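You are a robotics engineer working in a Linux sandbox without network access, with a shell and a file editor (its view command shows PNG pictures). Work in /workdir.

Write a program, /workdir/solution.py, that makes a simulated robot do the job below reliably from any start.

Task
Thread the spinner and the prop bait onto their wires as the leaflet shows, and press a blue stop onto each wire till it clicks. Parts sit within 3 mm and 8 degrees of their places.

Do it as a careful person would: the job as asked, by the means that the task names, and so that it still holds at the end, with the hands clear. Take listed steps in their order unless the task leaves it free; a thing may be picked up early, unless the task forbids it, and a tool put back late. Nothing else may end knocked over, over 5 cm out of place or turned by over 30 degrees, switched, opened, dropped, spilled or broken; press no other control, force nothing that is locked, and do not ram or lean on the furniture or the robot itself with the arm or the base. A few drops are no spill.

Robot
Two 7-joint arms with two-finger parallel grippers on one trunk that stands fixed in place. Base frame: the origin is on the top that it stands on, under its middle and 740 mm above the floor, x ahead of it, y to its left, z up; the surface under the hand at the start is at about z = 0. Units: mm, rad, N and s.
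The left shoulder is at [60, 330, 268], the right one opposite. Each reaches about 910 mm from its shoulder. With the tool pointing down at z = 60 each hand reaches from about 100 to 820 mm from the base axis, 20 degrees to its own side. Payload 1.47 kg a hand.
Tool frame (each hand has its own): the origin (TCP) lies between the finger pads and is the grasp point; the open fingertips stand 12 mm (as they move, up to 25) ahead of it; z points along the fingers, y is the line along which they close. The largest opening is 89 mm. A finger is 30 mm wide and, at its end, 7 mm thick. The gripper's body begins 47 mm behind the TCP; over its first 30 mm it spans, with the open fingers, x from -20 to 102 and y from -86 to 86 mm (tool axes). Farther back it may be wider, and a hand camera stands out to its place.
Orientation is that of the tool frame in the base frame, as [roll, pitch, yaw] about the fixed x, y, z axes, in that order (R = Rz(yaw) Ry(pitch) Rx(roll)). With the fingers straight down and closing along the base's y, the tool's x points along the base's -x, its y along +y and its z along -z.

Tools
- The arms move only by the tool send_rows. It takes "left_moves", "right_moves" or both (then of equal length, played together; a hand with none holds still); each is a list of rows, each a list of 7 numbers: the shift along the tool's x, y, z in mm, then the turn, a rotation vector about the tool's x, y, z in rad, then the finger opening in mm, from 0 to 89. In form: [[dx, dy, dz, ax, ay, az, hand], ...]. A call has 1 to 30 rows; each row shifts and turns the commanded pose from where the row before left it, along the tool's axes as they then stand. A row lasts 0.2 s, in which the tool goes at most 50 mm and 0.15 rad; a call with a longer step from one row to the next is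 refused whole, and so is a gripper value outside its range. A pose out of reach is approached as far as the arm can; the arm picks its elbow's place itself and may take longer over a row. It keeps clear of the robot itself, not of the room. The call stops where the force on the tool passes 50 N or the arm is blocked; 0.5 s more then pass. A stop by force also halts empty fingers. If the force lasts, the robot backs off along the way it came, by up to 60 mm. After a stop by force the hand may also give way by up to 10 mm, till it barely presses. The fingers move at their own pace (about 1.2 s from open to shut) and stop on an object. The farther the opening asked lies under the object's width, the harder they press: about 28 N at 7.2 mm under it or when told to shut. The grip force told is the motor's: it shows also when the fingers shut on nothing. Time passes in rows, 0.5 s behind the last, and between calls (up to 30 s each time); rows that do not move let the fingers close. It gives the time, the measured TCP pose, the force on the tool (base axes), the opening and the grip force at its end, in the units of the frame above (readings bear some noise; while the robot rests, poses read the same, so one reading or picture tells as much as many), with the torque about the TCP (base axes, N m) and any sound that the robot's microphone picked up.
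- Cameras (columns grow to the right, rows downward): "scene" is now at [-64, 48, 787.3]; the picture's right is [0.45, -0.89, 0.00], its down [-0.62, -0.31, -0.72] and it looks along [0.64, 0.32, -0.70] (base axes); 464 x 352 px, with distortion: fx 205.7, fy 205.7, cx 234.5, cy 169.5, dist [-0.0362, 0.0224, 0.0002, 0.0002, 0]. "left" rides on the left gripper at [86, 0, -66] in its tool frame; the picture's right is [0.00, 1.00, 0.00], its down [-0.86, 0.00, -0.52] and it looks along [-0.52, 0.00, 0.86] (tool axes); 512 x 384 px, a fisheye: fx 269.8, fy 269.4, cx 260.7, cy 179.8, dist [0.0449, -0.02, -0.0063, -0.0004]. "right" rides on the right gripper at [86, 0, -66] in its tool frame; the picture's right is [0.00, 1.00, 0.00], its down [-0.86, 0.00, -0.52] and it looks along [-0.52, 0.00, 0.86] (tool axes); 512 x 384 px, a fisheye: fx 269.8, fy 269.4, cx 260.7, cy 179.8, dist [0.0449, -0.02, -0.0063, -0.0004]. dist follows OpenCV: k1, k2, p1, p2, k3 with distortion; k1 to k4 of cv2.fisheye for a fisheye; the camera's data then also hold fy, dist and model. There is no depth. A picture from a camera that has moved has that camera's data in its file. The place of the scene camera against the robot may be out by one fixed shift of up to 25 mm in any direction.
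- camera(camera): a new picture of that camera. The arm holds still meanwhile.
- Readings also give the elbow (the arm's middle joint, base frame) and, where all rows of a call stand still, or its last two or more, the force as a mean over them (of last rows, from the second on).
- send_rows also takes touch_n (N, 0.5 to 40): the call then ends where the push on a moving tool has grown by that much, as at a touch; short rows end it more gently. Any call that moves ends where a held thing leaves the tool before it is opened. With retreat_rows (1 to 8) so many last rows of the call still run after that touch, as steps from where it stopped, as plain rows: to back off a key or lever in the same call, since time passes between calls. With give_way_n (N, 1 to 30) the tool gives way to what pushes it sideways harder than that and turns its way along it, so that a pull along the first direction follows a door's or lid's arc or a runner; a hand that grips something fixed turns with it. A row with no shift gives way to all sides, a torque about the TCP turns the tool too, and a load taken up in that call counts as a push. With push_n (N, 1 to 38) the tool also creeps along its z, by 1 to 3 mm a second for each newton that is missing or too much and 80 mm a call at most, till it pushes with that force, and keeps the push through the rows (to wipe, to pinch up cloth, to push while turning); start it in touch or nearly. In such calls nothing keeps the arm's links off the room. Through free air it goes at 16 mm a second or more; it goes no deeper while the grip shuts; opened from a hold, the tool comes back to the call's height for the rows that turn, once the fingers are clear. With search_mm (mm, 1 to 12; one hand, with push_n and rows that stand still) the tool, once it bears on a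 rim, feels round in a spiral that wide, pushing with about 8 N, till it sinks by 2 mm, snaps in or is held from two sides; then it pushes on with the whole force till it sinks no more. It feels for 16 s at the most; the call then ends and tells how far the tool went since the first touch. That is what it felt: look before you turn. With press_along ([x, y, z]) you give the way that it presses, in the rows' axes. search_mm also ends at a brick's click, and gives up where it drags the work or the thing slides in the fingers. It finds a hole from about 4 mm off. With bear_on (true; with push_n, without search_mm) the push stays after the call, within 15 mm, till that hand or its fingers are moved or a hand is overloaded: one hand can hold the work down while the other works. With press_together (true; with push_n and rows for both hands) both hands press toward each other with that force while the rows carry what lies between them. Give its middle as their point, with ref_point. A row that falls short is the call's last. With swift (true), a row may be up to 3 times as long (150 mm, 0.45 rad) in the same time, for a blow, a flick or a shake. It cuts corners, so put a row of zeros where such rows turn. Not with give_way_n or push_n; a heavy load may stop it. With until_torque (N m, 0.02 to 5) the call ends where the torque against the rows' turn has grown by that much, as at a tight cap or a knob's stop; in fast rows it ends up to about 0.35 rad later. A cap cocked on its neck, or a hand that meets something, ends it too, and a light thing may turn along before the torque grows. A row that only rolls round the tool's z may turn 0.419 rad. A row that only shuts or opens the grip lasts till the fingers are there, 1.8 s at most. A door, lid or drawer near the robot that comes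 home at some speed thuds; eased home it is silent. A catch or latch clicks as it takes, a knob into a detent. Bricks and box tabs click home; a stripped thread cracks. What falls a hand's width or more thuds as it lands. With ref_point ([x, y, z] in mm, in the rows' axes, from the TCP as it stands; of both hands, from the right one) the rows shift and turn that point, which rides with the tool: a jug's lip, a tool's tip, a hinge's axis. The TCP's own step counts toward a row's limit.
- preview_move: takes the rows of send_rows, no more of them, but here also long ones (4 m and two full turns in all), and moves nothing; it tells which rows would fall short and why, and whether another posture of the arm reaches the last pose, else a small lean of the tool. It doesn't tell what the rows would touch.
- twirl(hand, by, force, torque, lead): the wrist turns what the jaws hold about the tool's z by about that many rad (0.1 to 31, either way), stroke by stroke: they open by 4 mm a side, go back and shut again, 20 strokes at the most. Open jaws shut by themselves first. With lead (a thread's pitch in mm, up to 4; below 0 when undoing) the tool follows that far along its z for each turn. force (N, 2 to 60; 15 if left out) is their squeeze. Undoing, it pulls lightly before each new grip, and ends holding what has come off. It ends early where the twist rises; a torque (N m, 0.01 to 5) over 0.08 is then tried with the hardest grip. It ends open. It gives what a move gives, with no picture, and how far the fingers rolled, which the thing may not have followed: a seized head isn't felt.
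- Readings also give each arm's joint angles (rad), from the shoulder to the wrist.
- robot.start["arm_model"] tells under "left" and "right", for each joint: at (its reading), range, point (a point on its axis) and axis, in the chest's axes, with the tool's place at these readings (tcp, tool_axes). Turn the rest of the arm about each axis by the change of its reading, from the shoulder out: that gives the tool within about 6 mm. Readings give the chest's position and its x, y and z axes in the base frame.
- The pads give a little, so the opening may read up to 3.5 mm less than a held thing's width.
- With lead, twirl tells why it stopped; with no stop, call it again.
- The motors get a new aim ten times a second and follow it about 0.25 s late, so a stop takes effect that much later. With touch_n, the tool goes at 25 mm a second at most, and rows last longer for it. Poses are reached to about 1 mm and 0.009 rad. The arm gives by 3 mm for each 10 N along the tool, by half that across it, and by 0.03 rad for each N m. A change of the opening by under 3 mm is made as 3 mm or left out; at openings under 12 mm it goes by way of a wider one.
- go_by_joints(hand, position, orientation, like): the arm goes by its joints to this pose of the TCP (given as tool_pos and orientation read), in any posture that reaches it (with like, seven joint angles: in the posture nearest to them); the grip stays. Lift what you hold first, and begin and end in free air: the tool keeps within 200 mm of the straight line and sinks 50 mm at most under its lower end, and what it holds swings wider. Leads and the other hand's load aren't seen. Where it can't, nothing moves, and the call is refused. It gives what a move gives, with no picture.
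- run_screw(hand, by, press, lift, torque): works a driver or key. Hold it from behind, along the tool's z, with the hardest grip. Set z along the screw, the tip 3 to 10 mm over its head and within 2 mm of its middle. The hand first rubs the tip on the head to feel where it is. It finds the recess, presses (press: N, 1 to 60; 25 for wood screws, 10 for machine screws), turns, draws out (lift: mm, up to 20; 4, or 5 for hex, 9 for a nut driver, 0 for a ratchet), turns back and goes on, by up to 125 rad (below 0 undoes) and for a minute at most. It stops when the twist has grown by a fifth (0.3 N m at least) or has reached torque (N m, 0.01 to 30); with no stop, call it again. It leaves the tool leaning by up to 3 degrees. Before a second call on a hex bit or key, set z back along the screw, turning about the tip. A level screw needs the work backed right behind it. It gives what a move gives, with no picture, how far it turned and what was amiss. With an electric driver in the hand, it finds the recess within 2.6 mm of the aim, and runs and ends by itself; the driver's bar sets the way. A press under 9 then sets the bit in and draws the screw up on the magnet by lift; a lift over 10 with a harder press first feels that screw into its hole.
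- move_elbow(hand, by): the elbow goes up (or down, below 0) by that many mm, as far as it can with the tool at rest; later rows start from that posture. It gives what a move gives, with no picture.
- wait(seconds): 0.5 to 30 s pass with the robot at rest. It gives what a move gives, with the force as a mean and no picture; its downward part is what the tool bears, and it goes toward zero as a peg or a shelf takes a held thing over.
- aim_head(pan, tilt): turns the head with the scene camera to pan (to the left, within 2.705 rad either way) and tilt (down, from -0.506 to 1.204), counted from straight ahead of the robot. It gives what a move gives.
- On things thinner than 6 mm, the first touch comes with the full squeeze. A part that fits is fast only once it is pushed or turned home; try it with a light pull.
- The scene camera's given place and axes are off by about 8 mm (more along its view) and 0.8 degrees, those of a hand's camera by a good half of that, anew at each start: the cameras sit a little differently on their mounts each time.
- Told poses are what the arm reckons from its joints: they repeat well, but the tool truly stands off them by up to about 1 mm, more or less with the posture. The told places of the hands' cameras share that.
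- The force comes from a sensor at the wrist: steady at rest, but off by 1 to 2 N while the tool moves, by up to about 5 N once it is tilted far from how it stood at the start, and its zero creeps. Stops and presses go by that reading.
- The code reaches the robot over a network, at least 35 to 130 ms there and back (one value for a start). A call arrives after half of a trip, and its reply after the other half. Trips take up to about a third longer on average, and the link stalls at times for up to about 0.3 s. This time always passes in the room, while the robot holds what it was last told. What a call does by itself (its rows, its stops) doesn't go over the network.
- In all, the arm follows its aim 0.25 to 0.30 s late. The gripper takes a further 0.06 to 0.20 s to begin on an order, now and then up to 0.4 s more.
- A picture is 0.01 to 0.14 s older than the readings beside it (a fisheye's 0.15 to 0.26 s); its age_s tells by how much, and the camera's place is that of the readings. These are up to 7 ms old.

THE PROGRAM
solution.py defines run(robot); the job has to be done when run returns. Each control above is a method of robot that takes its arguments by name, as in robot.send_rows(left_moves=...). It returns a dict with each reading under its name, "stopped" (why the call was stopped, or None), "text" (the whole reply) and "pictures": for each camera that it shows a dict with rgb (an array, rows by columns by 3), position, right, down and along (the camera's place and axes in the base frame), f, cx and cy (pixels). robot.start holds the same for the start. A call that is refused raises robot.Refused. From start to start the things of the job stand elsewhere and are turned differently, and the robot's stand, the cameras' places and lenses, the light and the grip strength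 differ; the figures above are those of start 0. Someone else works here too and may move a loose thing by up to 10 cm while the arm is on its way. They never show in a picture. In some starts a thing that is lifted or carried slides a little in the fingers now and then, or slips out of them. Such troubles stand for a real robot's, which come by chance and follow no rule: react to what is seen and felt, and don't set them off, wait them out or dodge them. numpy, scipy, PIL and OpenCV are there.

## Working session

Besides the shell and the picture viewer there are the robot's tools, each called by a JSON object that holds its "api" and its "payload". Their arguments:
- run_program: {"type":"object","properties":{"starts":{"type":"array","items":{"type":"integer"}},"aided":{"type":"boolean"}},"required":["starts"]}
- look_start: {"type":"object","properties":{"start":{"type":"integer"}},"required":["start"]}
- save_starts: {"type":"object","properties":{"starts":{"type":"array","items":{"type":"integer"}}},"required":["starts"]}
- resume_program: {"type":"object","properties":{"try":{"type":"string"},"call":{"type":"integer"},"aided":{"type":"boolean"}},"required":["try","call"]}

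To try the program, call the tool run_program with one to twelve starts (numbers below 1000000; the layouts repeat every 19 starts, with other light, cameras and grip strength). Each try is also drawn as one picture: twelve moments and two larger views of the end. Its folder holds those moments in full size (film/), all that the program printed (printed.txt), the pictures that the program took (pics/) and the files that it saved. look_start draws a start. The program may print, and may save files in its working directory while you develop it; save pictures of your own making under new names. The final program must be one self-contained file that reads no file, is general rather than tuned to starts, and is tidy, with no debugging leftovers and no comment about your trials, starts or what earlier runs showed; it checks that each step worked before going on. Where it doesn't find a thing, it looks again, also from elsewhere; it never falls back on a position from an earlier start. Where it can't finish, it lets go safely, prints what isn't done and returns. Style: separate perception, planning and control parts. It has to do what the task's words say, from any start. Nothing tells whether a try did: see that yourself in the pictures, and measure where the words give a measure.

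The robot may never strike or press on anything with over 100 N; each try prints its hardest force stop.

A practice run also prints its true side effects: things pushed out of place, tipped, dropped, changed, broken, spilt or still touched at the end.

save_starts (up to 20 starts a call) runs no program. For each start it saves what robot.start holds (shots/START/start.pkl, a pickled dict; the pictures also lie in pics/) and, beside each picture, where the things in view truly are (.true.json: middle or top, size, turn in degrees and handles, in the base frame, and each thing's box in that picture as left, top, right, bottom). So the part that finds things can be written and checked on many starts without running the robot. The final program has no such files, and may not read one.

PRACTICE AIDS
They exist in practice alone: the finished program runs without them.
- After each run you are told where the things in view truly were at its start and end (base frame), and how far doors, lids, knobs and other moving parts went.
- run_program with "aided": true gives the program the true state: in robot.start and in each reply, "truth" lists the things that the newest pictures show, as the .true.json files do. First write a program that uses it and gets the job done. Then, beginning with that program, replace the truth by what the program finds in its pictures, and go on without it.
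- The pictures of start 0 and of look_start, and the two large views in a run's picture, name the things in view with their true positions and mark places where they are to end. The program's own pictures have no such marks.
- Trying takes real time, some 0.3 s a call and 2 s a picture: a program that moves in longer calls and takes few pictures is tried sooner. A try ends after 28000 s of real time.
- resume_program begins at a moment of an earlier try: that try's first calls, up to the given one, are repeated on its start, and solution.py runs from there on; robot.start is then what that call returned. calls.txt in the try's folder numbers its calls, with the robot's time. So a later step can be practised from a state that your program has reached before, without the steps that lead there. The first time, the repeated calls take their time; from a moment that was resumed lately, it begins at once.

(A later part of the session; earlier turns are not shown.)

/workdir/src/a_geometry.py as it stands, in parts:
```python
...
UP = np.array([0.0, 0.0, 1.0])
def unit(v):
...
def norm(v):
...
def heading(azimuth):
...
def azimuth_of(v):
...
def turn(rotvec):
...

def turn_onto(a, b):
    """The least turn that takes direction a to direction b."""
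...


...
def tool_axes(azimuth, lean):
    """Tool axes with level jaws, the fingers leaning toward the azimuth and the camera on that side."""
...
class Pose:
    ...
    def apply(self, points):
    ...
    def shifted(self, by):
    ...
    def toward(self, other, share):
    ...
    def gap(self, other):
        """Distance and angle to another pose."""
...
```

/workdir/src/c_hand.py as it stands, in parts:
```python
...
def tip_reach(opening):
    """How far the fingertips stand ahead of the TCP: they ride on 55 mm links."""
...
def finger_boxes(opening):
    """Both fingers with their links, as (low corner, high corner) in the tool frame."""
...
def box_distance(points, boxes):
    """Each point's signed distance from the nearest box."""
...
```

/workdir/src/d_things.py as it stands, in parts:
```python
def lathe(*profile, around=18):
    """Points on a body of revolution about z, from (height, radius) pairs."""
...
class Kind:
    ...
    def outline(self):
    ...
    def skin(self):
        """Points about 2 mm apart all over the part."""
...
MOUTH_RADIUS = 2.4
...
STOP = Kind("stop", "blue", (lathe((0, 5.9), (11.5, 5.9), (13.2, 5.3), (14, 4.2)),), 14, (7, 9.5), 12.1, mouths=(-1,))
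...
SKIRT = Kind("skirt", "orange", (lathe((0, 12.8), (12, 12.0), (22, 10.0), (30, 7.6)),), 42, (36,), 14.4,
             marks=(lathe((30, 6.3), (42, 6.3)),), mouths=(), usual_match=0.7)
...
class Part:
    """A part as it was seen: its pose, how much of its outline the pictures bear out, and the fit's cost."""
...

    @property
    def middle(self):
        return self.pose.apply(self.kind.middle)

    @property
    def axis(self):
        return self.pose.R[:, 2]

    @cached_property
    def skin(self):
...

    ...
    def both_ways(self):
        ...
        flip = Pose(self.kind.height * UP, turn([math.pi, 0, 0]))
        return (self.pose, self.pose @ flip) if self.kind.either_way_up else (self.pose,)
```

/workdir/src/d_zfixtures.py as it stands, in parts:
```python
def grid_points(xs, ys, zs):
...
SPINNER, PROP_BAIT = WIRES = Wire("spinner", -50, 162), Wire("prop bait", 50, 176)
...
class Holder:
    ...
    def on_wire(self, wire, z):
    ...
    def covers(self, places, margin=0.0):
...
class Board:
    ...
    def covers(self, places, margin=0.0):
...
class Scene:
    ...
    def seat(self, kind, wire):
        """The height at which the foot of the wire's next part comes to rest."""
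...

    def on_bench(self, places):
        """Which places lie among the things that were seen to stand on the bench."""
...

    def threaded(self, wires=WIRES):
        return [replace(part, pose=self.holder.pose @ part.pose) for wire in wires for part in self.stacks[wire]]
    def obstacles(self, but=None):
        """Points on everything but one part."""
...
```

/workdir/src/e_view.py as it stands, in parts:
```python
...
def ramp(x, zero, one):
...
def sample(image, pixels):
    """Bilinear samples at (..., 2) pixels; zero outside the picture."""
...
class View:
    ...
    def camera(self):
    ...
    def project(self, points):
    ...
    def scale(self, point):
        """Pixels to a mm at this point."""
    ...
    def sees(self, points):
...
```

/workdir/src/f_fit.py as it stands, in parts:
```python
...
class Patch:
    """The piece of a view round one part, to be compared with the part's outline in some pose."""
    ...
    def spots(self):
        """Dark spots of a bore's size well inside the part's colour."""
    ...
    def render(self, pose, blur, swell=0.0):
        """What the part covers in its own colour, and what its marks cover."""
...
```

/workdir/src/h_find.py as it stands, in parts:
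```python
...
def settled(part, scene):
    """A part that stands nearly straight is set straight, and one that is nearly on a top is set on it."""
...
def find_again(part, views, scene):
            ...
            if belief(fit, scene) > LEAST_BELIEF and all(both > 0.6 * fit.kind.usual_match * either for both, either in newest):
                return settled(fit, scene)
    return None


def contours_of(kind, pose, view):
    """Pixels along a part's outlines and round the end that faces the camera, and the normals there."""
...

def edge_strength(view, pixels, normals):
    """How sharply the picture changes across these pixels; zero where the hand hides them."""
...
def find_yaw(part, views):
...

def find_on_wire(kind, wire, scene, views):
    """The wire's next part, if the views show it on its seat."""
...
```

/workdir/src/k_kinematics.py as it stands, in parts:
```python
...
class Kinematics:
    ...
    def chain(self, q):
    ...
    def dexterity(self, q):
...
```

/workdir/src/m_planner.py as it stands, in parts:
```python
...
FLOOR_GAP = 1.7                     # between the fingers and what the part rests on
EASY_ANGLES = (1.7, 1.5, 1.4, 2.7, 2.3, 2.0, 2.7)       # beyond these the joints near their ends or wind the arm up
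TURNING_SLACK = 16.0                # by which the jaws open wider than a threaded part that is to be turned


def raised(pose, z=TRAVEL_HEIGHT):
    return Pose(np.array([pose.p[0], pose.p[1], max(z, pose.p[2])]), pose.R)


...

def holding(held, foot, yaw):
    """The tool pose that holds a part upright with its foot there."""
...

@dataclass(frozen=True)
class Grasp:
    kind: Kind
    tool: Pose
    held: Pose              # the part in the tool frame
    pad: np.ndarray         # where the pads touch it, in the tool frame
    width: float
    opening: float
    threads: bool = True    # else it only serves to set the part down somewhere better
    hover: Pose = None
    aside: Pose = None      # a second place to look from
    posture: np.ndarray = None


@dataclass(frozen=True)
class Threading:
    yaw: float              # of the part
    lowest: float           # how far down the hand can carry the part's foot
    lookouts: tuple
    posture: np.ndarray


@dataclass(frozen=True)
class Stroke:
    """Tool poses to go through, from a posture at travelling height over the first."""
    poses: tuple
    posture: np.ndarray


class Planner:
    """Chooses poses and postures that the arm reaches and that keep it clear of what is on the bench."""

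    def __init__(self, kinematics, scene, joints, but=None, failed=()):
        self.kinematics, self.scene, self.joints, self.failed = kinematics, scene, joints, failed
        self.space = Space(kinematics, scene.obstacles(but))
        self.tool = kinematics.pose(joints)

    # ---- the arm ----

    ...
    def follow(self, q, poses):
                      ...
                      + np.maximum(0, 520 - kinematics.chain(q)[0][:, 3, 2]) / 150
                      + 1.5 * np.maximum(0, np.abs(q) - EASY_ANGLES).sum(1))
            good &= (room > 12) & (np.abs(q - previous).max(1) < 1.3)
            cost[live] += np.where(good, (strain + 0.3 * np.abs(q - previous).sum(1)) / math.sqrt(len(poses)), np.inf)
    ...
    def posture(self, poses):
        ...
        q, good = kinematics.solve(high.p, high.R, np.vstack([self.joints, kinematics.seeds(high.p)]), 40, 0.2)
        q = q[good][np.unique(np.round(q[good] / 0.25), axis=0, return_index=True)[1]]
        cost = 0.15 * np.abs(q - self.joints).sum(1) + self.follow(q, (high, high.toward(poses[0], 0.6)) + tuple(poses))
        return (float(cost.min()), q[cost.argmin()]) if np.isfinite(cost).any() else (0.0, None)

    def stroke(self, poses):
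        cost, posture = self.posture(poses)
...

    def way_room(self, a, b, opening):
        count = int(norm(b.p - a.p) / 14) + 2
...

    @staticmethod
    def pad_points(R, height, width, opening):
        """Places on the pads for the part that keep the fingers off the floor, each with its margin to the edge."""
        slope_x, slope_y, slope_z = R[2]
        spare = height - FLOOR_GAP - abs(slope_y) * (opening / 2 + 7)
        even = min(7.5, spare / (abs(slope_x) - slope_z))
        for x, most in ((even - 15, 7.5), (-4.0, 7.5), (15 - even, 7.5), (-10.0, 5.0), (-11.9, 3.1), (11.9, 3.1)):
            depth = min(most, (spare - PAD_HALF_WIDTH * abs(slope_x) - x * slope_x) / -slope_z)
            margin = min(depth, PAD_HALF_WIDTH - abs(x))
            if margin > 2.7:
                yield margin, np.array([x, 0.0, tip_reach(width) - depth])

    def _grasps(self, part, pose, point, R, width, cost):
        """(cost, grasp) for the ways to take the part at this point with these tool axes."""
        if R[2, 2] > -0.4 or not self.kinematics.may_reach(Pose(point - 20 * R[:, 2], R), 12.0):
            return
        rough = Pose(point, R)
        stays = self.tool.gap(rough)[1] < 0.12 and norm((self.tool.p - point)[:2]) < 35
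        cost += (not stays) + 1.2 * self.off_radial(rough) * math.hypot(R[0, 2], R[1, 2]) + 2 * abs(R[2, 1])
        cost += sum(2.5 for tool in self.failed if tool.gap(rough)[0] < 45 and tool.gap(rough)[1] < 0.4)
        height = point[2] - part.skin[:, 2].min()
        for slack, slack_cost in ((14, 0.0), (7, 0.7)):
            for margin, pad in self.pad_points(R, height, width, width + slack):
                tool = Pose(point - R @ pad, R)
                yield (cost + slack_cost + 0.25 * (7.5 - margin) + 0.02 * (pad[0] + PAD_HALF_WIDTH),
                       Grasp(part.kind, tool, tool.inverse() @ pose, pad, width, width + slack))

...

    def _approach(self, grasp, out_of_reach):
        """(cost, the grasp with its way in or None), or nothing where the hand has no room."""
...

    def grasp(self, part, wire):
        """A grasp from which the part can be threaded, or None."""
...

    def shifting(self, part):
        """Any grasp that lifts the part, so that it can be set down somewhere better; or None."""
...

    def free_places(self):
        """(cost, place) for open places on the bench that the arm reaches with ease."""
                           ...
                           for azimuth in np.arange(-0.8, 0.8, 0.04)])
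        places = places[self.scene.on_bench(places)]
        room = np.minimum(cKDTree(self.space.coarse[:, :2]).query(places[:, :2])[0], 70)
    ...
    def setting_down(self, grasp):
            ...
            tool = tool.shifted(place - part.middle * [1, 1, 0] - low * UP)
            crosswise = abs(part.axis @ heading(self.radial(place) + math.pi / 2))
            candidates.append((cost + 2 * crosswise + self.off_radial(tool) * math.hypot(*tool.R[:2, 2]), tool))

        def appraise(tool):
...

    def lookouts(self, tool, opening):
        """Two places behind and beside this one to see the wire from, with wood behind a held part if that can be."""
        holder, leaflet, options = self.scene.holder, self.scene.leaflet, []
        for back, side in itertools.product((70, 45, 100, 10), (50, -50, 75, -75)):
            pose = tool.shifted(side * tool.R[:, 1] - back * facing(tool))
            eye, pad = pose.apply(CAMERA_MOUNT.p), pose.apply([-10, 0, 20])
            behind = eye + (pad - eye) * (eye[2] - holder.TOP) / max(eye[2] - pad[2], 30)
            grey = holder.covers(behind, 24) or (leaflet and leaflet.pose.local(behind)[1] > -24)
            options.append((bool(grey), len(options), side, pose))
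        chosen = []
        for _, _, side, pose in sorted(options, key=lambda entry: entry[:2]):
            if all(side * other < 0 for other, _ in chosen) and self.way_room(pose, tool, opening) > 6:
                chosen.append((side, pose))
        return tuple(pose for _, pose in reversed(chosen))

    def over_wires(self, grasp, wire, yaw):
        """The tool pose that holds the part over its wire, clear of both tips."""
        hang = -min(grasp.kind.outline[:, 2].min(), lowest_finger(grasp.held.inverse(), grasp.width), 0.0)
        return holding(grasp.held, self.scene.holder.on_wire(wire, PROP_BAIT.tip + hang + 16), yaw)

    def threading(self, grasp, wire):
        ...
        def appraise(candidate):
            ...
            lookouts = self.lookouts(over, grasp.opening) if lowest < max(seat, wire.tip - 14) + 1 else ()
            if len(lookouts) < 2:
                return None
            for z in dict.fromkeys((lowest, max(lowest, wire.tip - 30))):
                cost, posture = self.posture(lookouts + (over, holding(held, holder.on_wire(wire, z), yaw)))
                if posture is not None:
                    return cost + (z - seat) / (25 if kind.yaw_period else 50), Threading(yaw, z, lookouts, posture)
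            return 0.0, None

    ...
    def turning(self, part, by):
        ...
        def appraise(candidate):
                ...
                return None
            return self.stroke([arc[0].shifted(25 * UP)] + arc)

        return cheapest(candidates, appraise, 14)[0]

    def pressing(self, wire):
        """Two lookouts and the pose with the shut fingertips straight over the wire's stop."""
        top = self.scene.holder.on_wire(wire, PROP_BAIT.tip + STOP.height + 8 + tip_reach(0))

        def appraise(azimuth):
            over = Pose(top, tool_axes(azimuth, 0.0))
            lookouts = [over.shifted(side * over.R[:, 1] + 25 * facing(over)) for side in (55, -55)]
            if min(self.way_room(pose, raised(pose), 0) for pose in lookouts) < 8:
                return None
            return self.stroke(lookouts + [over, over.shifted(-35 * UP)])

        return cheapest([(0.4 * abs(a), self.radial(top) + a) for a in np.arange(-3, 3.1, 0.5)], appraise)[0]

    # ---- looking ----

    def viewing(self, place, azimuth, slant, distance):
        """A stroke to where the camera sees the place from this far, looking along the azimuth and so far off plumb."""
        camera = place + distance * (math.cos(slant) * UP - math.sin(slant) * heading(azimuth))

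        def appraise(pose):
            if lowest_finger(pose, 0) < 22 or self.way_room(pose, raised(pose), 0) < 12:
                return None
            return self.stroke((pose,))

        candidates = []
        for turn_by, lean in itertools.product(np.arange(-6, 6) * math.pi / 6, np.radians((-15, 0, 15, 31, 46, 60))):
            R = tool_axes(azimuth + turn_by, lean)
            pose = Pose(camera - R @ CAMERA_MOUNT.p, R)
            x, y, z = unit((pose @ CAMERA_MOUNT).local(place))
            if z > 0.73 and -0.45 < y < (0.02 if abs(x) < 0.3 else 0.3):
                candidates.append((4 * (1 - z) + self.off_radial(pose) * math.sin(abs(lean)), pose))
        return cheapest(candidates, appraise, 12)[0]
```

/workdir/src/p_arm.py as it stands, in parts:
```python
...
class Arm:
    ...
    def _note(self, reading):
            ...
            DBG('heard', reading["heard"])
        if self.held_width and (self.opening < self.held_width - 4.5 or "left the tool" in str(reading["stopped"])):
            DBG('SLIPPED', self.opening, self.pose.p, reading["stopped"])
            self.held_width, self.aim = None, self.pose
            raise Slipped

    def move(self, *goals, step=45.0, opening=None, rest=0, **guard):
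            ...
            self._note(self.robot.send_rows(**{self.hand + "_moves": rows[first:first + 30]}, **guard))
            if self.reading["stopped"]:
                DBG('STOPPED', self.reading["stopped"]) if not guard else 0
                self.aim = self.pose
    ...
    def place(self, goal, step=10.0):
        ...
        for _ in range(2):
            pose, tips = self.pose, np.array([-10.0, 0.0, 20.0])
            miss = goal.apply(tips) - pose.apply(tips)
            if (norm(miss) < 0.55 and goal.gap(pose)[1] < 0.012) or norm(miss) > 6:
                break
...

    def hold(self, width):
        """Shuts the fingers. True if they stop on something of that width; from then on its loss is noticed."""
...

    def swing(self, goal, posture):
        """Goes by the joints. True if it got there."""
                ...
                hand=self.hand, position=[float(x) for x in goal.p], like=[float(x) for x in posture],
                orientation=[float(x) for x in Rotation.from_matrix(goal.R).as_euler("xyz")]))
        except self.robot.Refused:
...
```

```bash
cd /workdir; cp -r src tmp/src_021; python - <<'EOF'
s=open('src/m_planner.py').read()
def rep(a,b,cnt=1):
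    global s
    assert s.count(a)>=1, a
    s=s.replace(a,b) if cnt==0 else s.replace(a,b,cnt)
def between(a,b,new):
    global s
    i=s.index(a); j=s.index(b,i); s=s[:i]+new+s[j:]

between("EASY_ANGLES =","TURNING_SLACK =","""PAD_POINT = np.array([-10.0, 0.0, 20.0])        # about where a held part is, in the tool frame
""")
rep("""

def raised(""","""# Beyond these angles the joints near their ends or wind the arm up; leaning back further, the elbow meets the trunk.
EASY_ANGLES = np.array([(-1.7, -0.8, -1.4, 0.0, -2.3, -2.0, -2.7), (1.7, 1.5, 1.4, 2.7, 2.3, 2.0, 2.7)])
SHOULDER_LIMIT = -1.08


def raised(""")
rep('''def holding(''','''def lean_of(tool):
    return math.atan2(tool.R[2, 0], -tool.R[2, 2])


def holding(''')
between('''@dataclass(frozen=True)
class Threading''','''    # ---- the arm ----''','''@dataclass(frozen=True)
class Stroke:
    """Tool poses to go through, after any from which to look, starting from a posture at travelling height."""
    poses: tuple
    posture: np.ndarray
    lookouts: tuple = ()


@dataclass(frozen=True)
class Threading:
    yaw: float              # of the part
    lowest: float           # how far down the hand can carry the part's foot
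    stroke: Stroke


@dataclass
class Setbacks:
    """What has not worked so far, so that the next plan is another one."""
    grasps: list = field(default_factory=list)
    postures: list = field(default_factory=list)

    def count(self, tool):
        return sum(other.gap(tool)[0] < 45 and other.gap(tool)[1] < 0.4 for other in self.grasps)

    def shuns(self, q):
        return (np.abs(q[:, None] - np.reshape(self.postures, (-1, 7))).max(2) < 0.2).any(1)


class Planner:
    """Chooses poses and postures that the arm reaches and that keep it clear of what is on the bench."""

    def __init__(self, kinematics, scene, joints, setbacks, but=None):
        self.kinematics, self.scene, self.joints, self.setbacks = kinematics, scene, joints, setbacks
        self.space = Space(kinematics, scene.obstacles(but))
        self.tool = kinematics.pose(joints)

''')
rep("1.5 * np.maximum(0, np.abs(q) - EASY_ANGLES).sum(1))","1.5 * np.abs(q - np.clip(q, *EASY_ANGLES)).sum(1))")
rep("good &= (room > 12) & (np.abs(q - previous).max(1) < 1.3)","good &= (room > 12) & (np.abs(q - previous).max(1) < 1.3) & (q[:, 1] > SHOULDER_LIMIT)")
rep("""        q = q[good][np.unique(np.round(q[good] / 0.25), axis=0, return_index=True)[1]]
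""","""        q = q[good & ~self.setbacks.shuns(q)]
        q = q[np.unique(np.round(q / 0.25), axis=0, return_index=True)[1]]
""")
between("    def stroke(self","    def way_room",'''    def stroke(self, poses, lookouts=()):
        cost, posture = self.posture(tuple(lookouts) + tuple(poses))
        return cost, None if posture is None else Stroke(tuple(poses), posture, tuple(lookouts))

    def route(self, posture, stride):
        """Postures to go by up to this one, or None. They keep the hand high and leave out the arm's dead spots."""
        kinematics = self.kinematics
        distance = norm(kinematics.pose(posture).p - self.tool.p)
        count = int(max(np.abs(posture - self.joints).max() / 0.7, distance / stride)) + 1
        for lift, straight in itertools.product((0, 50, 110, 180), (True, False)):
            even = np.linspace(self.joints, posture, count + 1 + (lift > 0))
            _, _, p, R = kinematics.chain(even)
            places = np.linspace(p[0], p[-1], len(p)) if straight else p
            places[:, 2] = np.maximum(places[:, 2], TRAVEL_HEIGHT + lift)
            q = kinematics.solve(places, R, even, 25, 0.15)[0]
            q = np.vstack([even[0], q[1:-1][((kinematics.dexterity(q) > 0.15) & ~self.setbacks.shuns(q))[1:-1]], even[-1]])
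            fine = np.vstack([np.linspace(a, b, 9)[1:] for a, b in zip(q, q[1:])])
            tools = [Pose(*pose) for pose in zip(*kinematics.chain(fine)[2:])]
            if (np.abs(np.diff(q, axis=0)).max() < 1.7 and self.space.arm_room(fine).min() > 12
                    and fine[:, 1].min() > min(SHOULDER_LIMIT, self.joints[1]) - 0.05
                    and all(tool.p[2] > TRAVEL_HEIGHT - 22 and self.space.hand_room(tool, 40) > 10 for tool in tools)):
                return q[1:]
        return None

''')
rep("""        stays = self.tool.gap(rough)[1] < 0.12 and norm((self.tool.p - point)[:2]) < 35
        cost += (not stays) + 1.2 * self.off_radial(rough) * math.hypot(R[0, 2], R[1, 2]) + 2 * abs(R[2, 1])
        cost += sum(2.5 for tool in self.failed if tool.gap(rough)[0] < 45 and tool.gap(rough)[1] < 0.4)
""","""        nearby = norm((self.tool.p - point)[:2]) < 35 and self.tool.p[2] < TRAVEL_HEIGHT - 30
        cost += 1.5 * (ramp(self.tool.gap(rough)[1], 0.1, 0.35) if nearby else 1.0) + 2.5 * self.setbacks.count(rough)
        cost += 1.2 * self.off_radial(rough) * math.hypot(R[0, 2], R[1, 2]) + 2 * abs(R[2, 1])
""")
between("    def _approach(self","    def grasp(self",'''    def _ways_in(self, grasp):
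        """(room, hover) for the ways to bring the open fingers round the part: straight down, or along themselves."""
        tool, opening = grasp.tool, grasp.opening
        part = Part(grasp.kind, tool @ grasp.held)
        rise = max(35.0, part.skin[:, 2].max() + 16 - lowest_finger(tool, opening))
        for way in [UP] + [tool.R[:, 2] / tool.R[2, 2]] * (not grasp.threads):
            hover = tool.shifted(rise * way)
            passing = min(box_distance(tool.toward(hover, share).local(part.skin), finger_boxes(opening)).min()
                          for share in (0.15, 0.35, 0.6))
            yield min(self.way_room(tool.shifted(4 * way), hover, opening), passing + 2,
                      self.way_room(hover, raised(hover), opening) - 2), hover

    def _approach(self, grasp, out_of_reach):
        """(cost, the grasp with its way in or None), or nothing where the hand has no room."""
        tool, opening, key = grasp.tool, grasp.opening, np.round(grasp.tool.R, 2).tobytes()
        if out_of_reach.count(key) > 1 or not self._fits(grasp):
            return None
        room, hover = next((way for way in self._ways_in(grasp) if way[0] > 1.2), (0.0, None))
        if hover is None:
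            return None
        for offset in (-55 * facing(tool), 50 * tool.R[:, 1], -50 * tool.R[:, 1], 45 * UP):
            aside = hover.shifted(offset + 15 * UP)
            if min(self.way_room(raised(hover), aside, opening), self.way_room(aside, hover, opening)) > 5:
                cost, posture = self.posture((hover, aside, tool))
                if posture is not None:
                    return cost + 0.5 * max(0.0, 5.5 - room), replace(grasp, hover=hover, aside=aside, posture=posture)
                if self.posture((hover, tool))[1] is None:
                    break
        out_of_reach.append(key)
        return 0.0, None

    def at_hand(self, grasp):
        """Whether the hand hovers so near that it can go on to the grasp from where it is."""
        distance, angle = self.tool.gap(grasp.hover)
        return (distance < 25 and angle < 0.35 and self.way_room(self.tool, grasp.hover, grasp.opening) > 1
                and np.isfinite(self.follow(self.joints[None], (grasp.hover, grasp.tool))[0]))

''')
between("    def shifting(self","    def free_places",'''    @staticmethod
    def _pinch(part, point, R):
        """Where jaws with these axes meet the part round this point: the middle, the width, and how skew they grip."""
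        local = (part.skin - point) @ R
        local = local[(np.abs(local[:, 0]) < PAD_HALF_WIDTH) & (local[:, 2] < 6)]
        low, high = local[:, 1].min(), local[:, 1].max()
        a, b = local[local[:, 1] < low + 0.6].mean(0), local[local[:, 1] > high - 0.6].mean(0)
        middle = (a + b) / 2
        return point + R[:, 1] * (low + high) / 2, high - low, (norm((b - a)[::2]) + norm(middle[::2])) / (high - low)

    def shifting(self, part):
        """Any grasp that lifts the part, so that it can be set down somewhere better; or None."""
        kind, candidates, out_of_reach = part.kind, [], []
        first = part.yaw if kind.winged else azimuth_of(part.axis) if abs(part.axis[2]) < 0.6 else self.radial(part.middle)
        points = [part.pose.apply(height * UP) for height in dict.fromkeys(kind.grip_heights + (kind.height / 2,))]
        for azimuth, lean, point in itertools.product(
                first + np.arange(24) * math.pi / 12, np.radians(range(-24, 61, 12)), points):
            R = tool_axes(azimuth, lean)
            middle, width, skew = self._pinch(part, point, R)
            if skew < 1.0 and width < 65:
                cost = 4 * skew + (5 * (1 - lean) if part.inverted else abs(lean - 0.3))
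                candidates += [(cost, replace(grasp, threads=False))
                               for cost, grasp in self._grasps(part, part.pose, middle, R, width, cost)]
        return cheapest(candidates, lambda grasp: self._approach(grasp, out_of_reach), 18)[0]

''')
rep("""            crosswise = abs(part.axis @ heading(self.radial(place) + math.pi / 2))
            candidates.append((cost + 2 * crosswise + self.off_radial(tool) * math.hypot(*tool.R[:2, 2]), tool))
""","""            outward = max(pose.R[:, 2] @ heading(self.radial(place)) for pose in part.both_ways)
            candidates.append((cost - 2 * outward + self.off_radial(tool) * math.hypot(*tool.R[:2, 2]), tool))
""")
between("    def lookouts(self","    def over_wires",'''    def lookouts(self, tool, opening):
        """Two poses beside this one to see the holder from, with wood behind a held part if that can be; or none."""
        holder, leaflet, options, chosen = self.scene.holder, self.scene.leaflet, [], []
        lean = min(lean_of(tool), BORE_LEAN + 0.06)
        R = tool_axes(azimuth_of(facing(tool)), lean)
        base = Pose(tool.apply(PAD_POINT) - R @ PAD_POINT + 15 * (lean_of(tool) - lean) * UP, R)
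        for back, side in itertools.product((70, 45, 100, 10), (50, -50, 75, -75)):
            pose = base.shifted(side * R[:, 1] - (back + 120 * (lean - BORE_LEAN)) * facing(tool))
            eye, pad = pose.apply(CAMERA_MOUNT.p), pose.apply(PAD_POINT)
            behind = eye + (pad - eye) * (eye[2] - holder.TOP) / max(eye[2] - pad[2], 30)
            grey = holder.covers(behind, 24) or (leaflet and leaflet.pose.local(behind)[1] > -24)
            options.append((bool(grey), len(options), side, pose))
        for _, _, side, pose in sorted(options, key=lambda entry: entry[:2]):
            if all(side * other < 0 for other, _ in chosen) and min(
                    self.way_room(pose, tool, opening), self.way_room(pose, raised(pose), opening)) > 6:
                chosen.append((side, pose))
        return tuple(pose for _, pose in reversed(chosen)) if len(chosen) == 2 else ()

''')
rep("""            if len(lookouts) < 2:
                return None
            for z in dict.fromkeys((lowest, max(lowest, wire.tip - 30))):
                cost, posture = self.posture(lookouts + (over, holding(held, holder.on_wire(wire, z), yaw)))
                if posture is not None:
                    return cost + (z - seat) / (25 if kind.yaw_period else 50), Threading(yaw, z, lookouts, posture)
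""","""            if not lookouts:
                return None
            for z in dict.fromkeys((lowest, max(lowest, wire.tip - 30))):
                cost, stroke = self.stroke((over, holding(held, holder.on_wire(wire, z), yaw)), lookouts)
                if stroke:
                    return cost + (z - seat) / (25 if kind.yaw_period else 50), Threading(yaw, z, stroke)
""")
rep("""            return self.stroke([arc[0].shifted(25 * UP)] + arc)
""","""            over = arc[0].shifted((PROP_BAIT.tip + 22 - lowest_finger(arc[0], opening)) * UP)
            lookouts = self.lookouts(over, opening)
            return self.stroke([over] + arc, lookouts) if lookouts else None
""")
between("    def pressing(self","    # ---- looking",'''    def pressing(self, wire):
        """A stroke that brings the shut fingertips straight down on the wire's stop, or None."""
        top = self.scene.holder.on_wire(wire, PROP_BAIT.tip + STOP.height + 8 + tip_reach(0))

        def appraise(azimuth):
            over = Pose(top, tool_axes(azimuth, 0.0))
            lookouts = self.lookouts(over, 0)
            return self.stroke((over, over.shifted(-35 * UP)), lookouts) if lookouts else None

        return cheapest([(0.4 * abs(a), self.radial(top) + a) for a in np.arange(-3, 3.1, 0.5)], appraise)[0]

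''')
i=s.index("    def viewing(self")
s=s[:i]+'''    def viewing(self, place, azimuth, slant, distance):
        """A stroke to where the camera sees the place from this far, about along the azimuth and so far off plumb."""
        def appraise(pose):
            if lowest_finger(pose, 0) < 22 or self.way_room(pose, raised(pose), 0) < 12:
                return None
            return self.stroke((pose,))

        candidates = []
        for (swing, steeper, cost), turn_by, lean in itertools.product(
                ((0, 0, 0), (0.4, 0, 2), (-0.4, 0, 2), (0, 0.3, 3)), np.arange(-6, 6) * math.pi / 6,
                np.radians((-15, 0, 15, 31, 46, 60))):
            R = tool_axes(azimuth + swing + turn_by, lean)
            toward_camera = math.cos(slant - steeper) * UP - math.sin(slant - steeper) * heading(azimuth + swing)
            pose = Pose(place + distance * toward_camera - R @ CAMERA_MOUNT.p, R)
            x, y, z = unit((pose @ CAMERA_MOUNT).local(place))
            if z > 0.73 and -0.45 < y < (0.02 if abs(x) < 0.3 else 0.3):
                candidates.append((cost + 4 * (1 - z) + self.off_radial(pose) * math.sin(abs(lean)), pose))
        return cheapest(candidates, appraise, 12)[0]
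'''
open('src/m_planner.py','w').write(s)

s=open('src/a_geometry.py').read()
rep('''def turn_onto(''','''def roll_pitch_yaw(R):
    yaw = math.atan2(R[1, 0], R[0, 0])
    rest = turn(-yaw * UP) @ R
    return [math.atan2(-rest[1, 2], rest[1, 1]), math.atan2(-rest[2, 0], rest[0, 0]), yaw]


def turn_onto(''')
open('src/a_geometry.py','w').write(s)

s=open('src/p_arm.py').read()
rep('''orientation=[float(x) for x in Rotation.from_matrix(goal.R).as_euler("xyz")]))''','''orientation=roll_pitch_yaw(goal.R)))''')
rep('''            if self.reading["stopped"]:
''','''            if self.reading["stopped"] or "would meet" in self.reading["text"]:
''')
rep('''            pose, tips = self.pose, np.array([-10.0, 0.0, 20.0])
            miss = goal.apply(tips) - pose.apply(tips)
''','''            pose = self.pose
            miss = goal.apply(PAD_POINT) - pose.apply(PAD_POINT)
''')
between("    def hold(self","    def swing",'''    def hold(self, least, most):
        """Shuts the fingers. True if they stop on something of such a width; from then on its loss is noticed."""
        self.grip(0)
        if least < self.opening < most:
            self.held_width = self.opening
        return self.held_width is not None

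''')
rep('''            raise Slipped
''','''            raise Slipped("the part slipped out of the fingers")
''')
rep("self.opening < self.held_width - 4.5","self.opening < min(self.held_width - 4.5, 7.0)")
open('src/p_arm.py','w').write(s)

s=open('src/d_zfixtures.py').read()
between("    def on_bench","    def threaded",'''    def well_on_bench(self, places):
        """Which places lie well within the ring of the job's things as they were first seen."""
        middle = (self.footprints.min(0) + self.footprints.max(0)) / 2
        return Delaunay((middle + 0.85 * (self.footprints - middle))[:, :2]).find_simplex(places[:, :2]) >= 0

''')
open('src/d_zfixtures.py','w').write(s)
s=open('src/m_planner.py').read(); rep("self.scene.on_bench","self.scene.well_on_bench"); open('src/m_planner.py','w').write(s)

s=open('src/h_find.py').read()
between("def contours_of","def edge_strength",'''def bore_evidence(stop, views):
    """Above nil where close views show a stop's bore at its foot and none at its top; below nil if the other way."""
    total, offsets = 0.0, grid_points((-0.8, 0, 0.8), (-0.8, 0, 0.8), [0])[:, None]
    for view, (z, end) in itertools.product(views, ((0, -1), (STOP.height, 1))):
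        centre = stop.pose.apply(z * UP)
        facing = end * stop.axis @ unit(view.camera.p - centre)
        if facing > 0.45 and view.scale(centre) > 0.95 and view.sees(centre):
            ring, hole = (np.log(sample(view.rgb[..., 2], view.project(stop.pose.apply(offsets + circle))) + 4)
                          for circle in (lathe((z, 3.3)), lathe((z, 0.9))))
            total -= end * facing * ((np.percentile(ring, 30, axis=1) - hole.mean(1)).max() - 0.13)
    return total


def outlines_of(shapes, pose, view):
    """Pixels along the outlines of these convex pieces, and the normals there."""
    pixels, normals = [], []
    for shape in shapes:
        hull = cv2.convexHull(view.project(pose.apply(shape)).astype(np.float32))[:, 0]
        for a, b in zip(hull, np.roll(hull, -1, 0)):
            count = max(1, round(norm(b - a)))
            pixels.append(a + np.outer(np.arange(count) + 0.5, b - a) / count)
            normals.append(np.tile(unit(b - a)[::-1] * [1, -1], (count, 1)))
    return np.vstack(pixels), np.vstack(normals)


def contours_of(kind, pose, view):
    """The outlines of a part's pieces, and of the end that faces the camera with its bore."""
    end = 1 if pose.R[:, 2] @ (view.camera.p - pose.apply(kind.middle)) > 0 else -1
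    z = kind.height * (end + 1) / 2
    rim = kind.outline[np.abs(kind.outline[:, 2] - z) < 1e-6]
    shapes = list(kind.pieces) + [mark for mark in kind.marks if kind is SKIRT] + [rim]
    if end in kind.mouths or kind is SKIRT:
        shapes += [lathe((z, MOUTH_RADIUS))] * 2
    return outlines_of(shapes, pose, view)


''')
rep('''                return settled(fit, scene)
    return None
''','''                backward = fit.kind is STOP and bore_evidence(fit, views) < 0
                DBG('bore', round(bore_evidence(fit, views), 2)) if fit.kind is STOP else 0
                return settled(replace(fit, pose=fit.flipped) if backward else fit, scene)
    return None
''')
i=s.index("def find_on_wire")
s=s[:i]+'''def shows(part, views):
    """Whether the part's colour fills its outline and, as grey things may lie behind a grey part, edges run along it."""
    kind, filling, edges = part.kind, [], []
    for view in views:
        patch = Patch(view, kind, part.middle)
        filling.extend(patch.colour[patch.render(part.pose, patch.blur)[0] > 0.9])
        strength = edge_strength(view, *outlines_of(kind.pieces[1:] or kind.pieces, part.pose, view))
        edges.extend(strength[strength != 0])
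    DBG('shows', len(edges), len(filling) and round(float(np.mean(filling)), 2), len(edges) and round(float(np.percentile(edges, 30)), 2))
    return (len(filling) > 30 and len(edges) > 25 and np.mean(filling) > 0.5
            and (kind.colour != "plain" or np.percentile(edges, 30) > 0.25))


def find_on_wire(kind, wire, scene, views):
    """The wire's next part, if the views show it on its seat."""
    part = Part(kind, Pose(scene.holder.on_wire(wire, scene.seat(kind, wire)), scene.holder.pose.R))
    views = [view for view in views if view.sees(part.middle)]
    if views and kind.yaw_period:
        part = Part(kind, Pose(part.pose.p, turn(UP * find_yaw(part, views))))
    DBG('on wire', kind.name, round(math.degrees(part.yaw)))
    return part if shows(part, views) else None
'''
open('src/h_find.py','w').write(s)

s=open('src/d_things.py').read()
between('''    @property
    def both_ways''',"        return (self.pose, self.pose @ flip)",'''    @property
    def flipped(self):
        return self.pose @ Pose(self.kind.height * UP, turn([math.pi, 0, 0]))

    @property
    def both_ways(self):
        """The poses in which the part may count as the right way up."""
''')
rep("(self.pose, self.pose @ flip)","(self.pose, self.flipped)")
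open('src/d_things.py','w').write(s)
EOF
```

```text
(no output)
```

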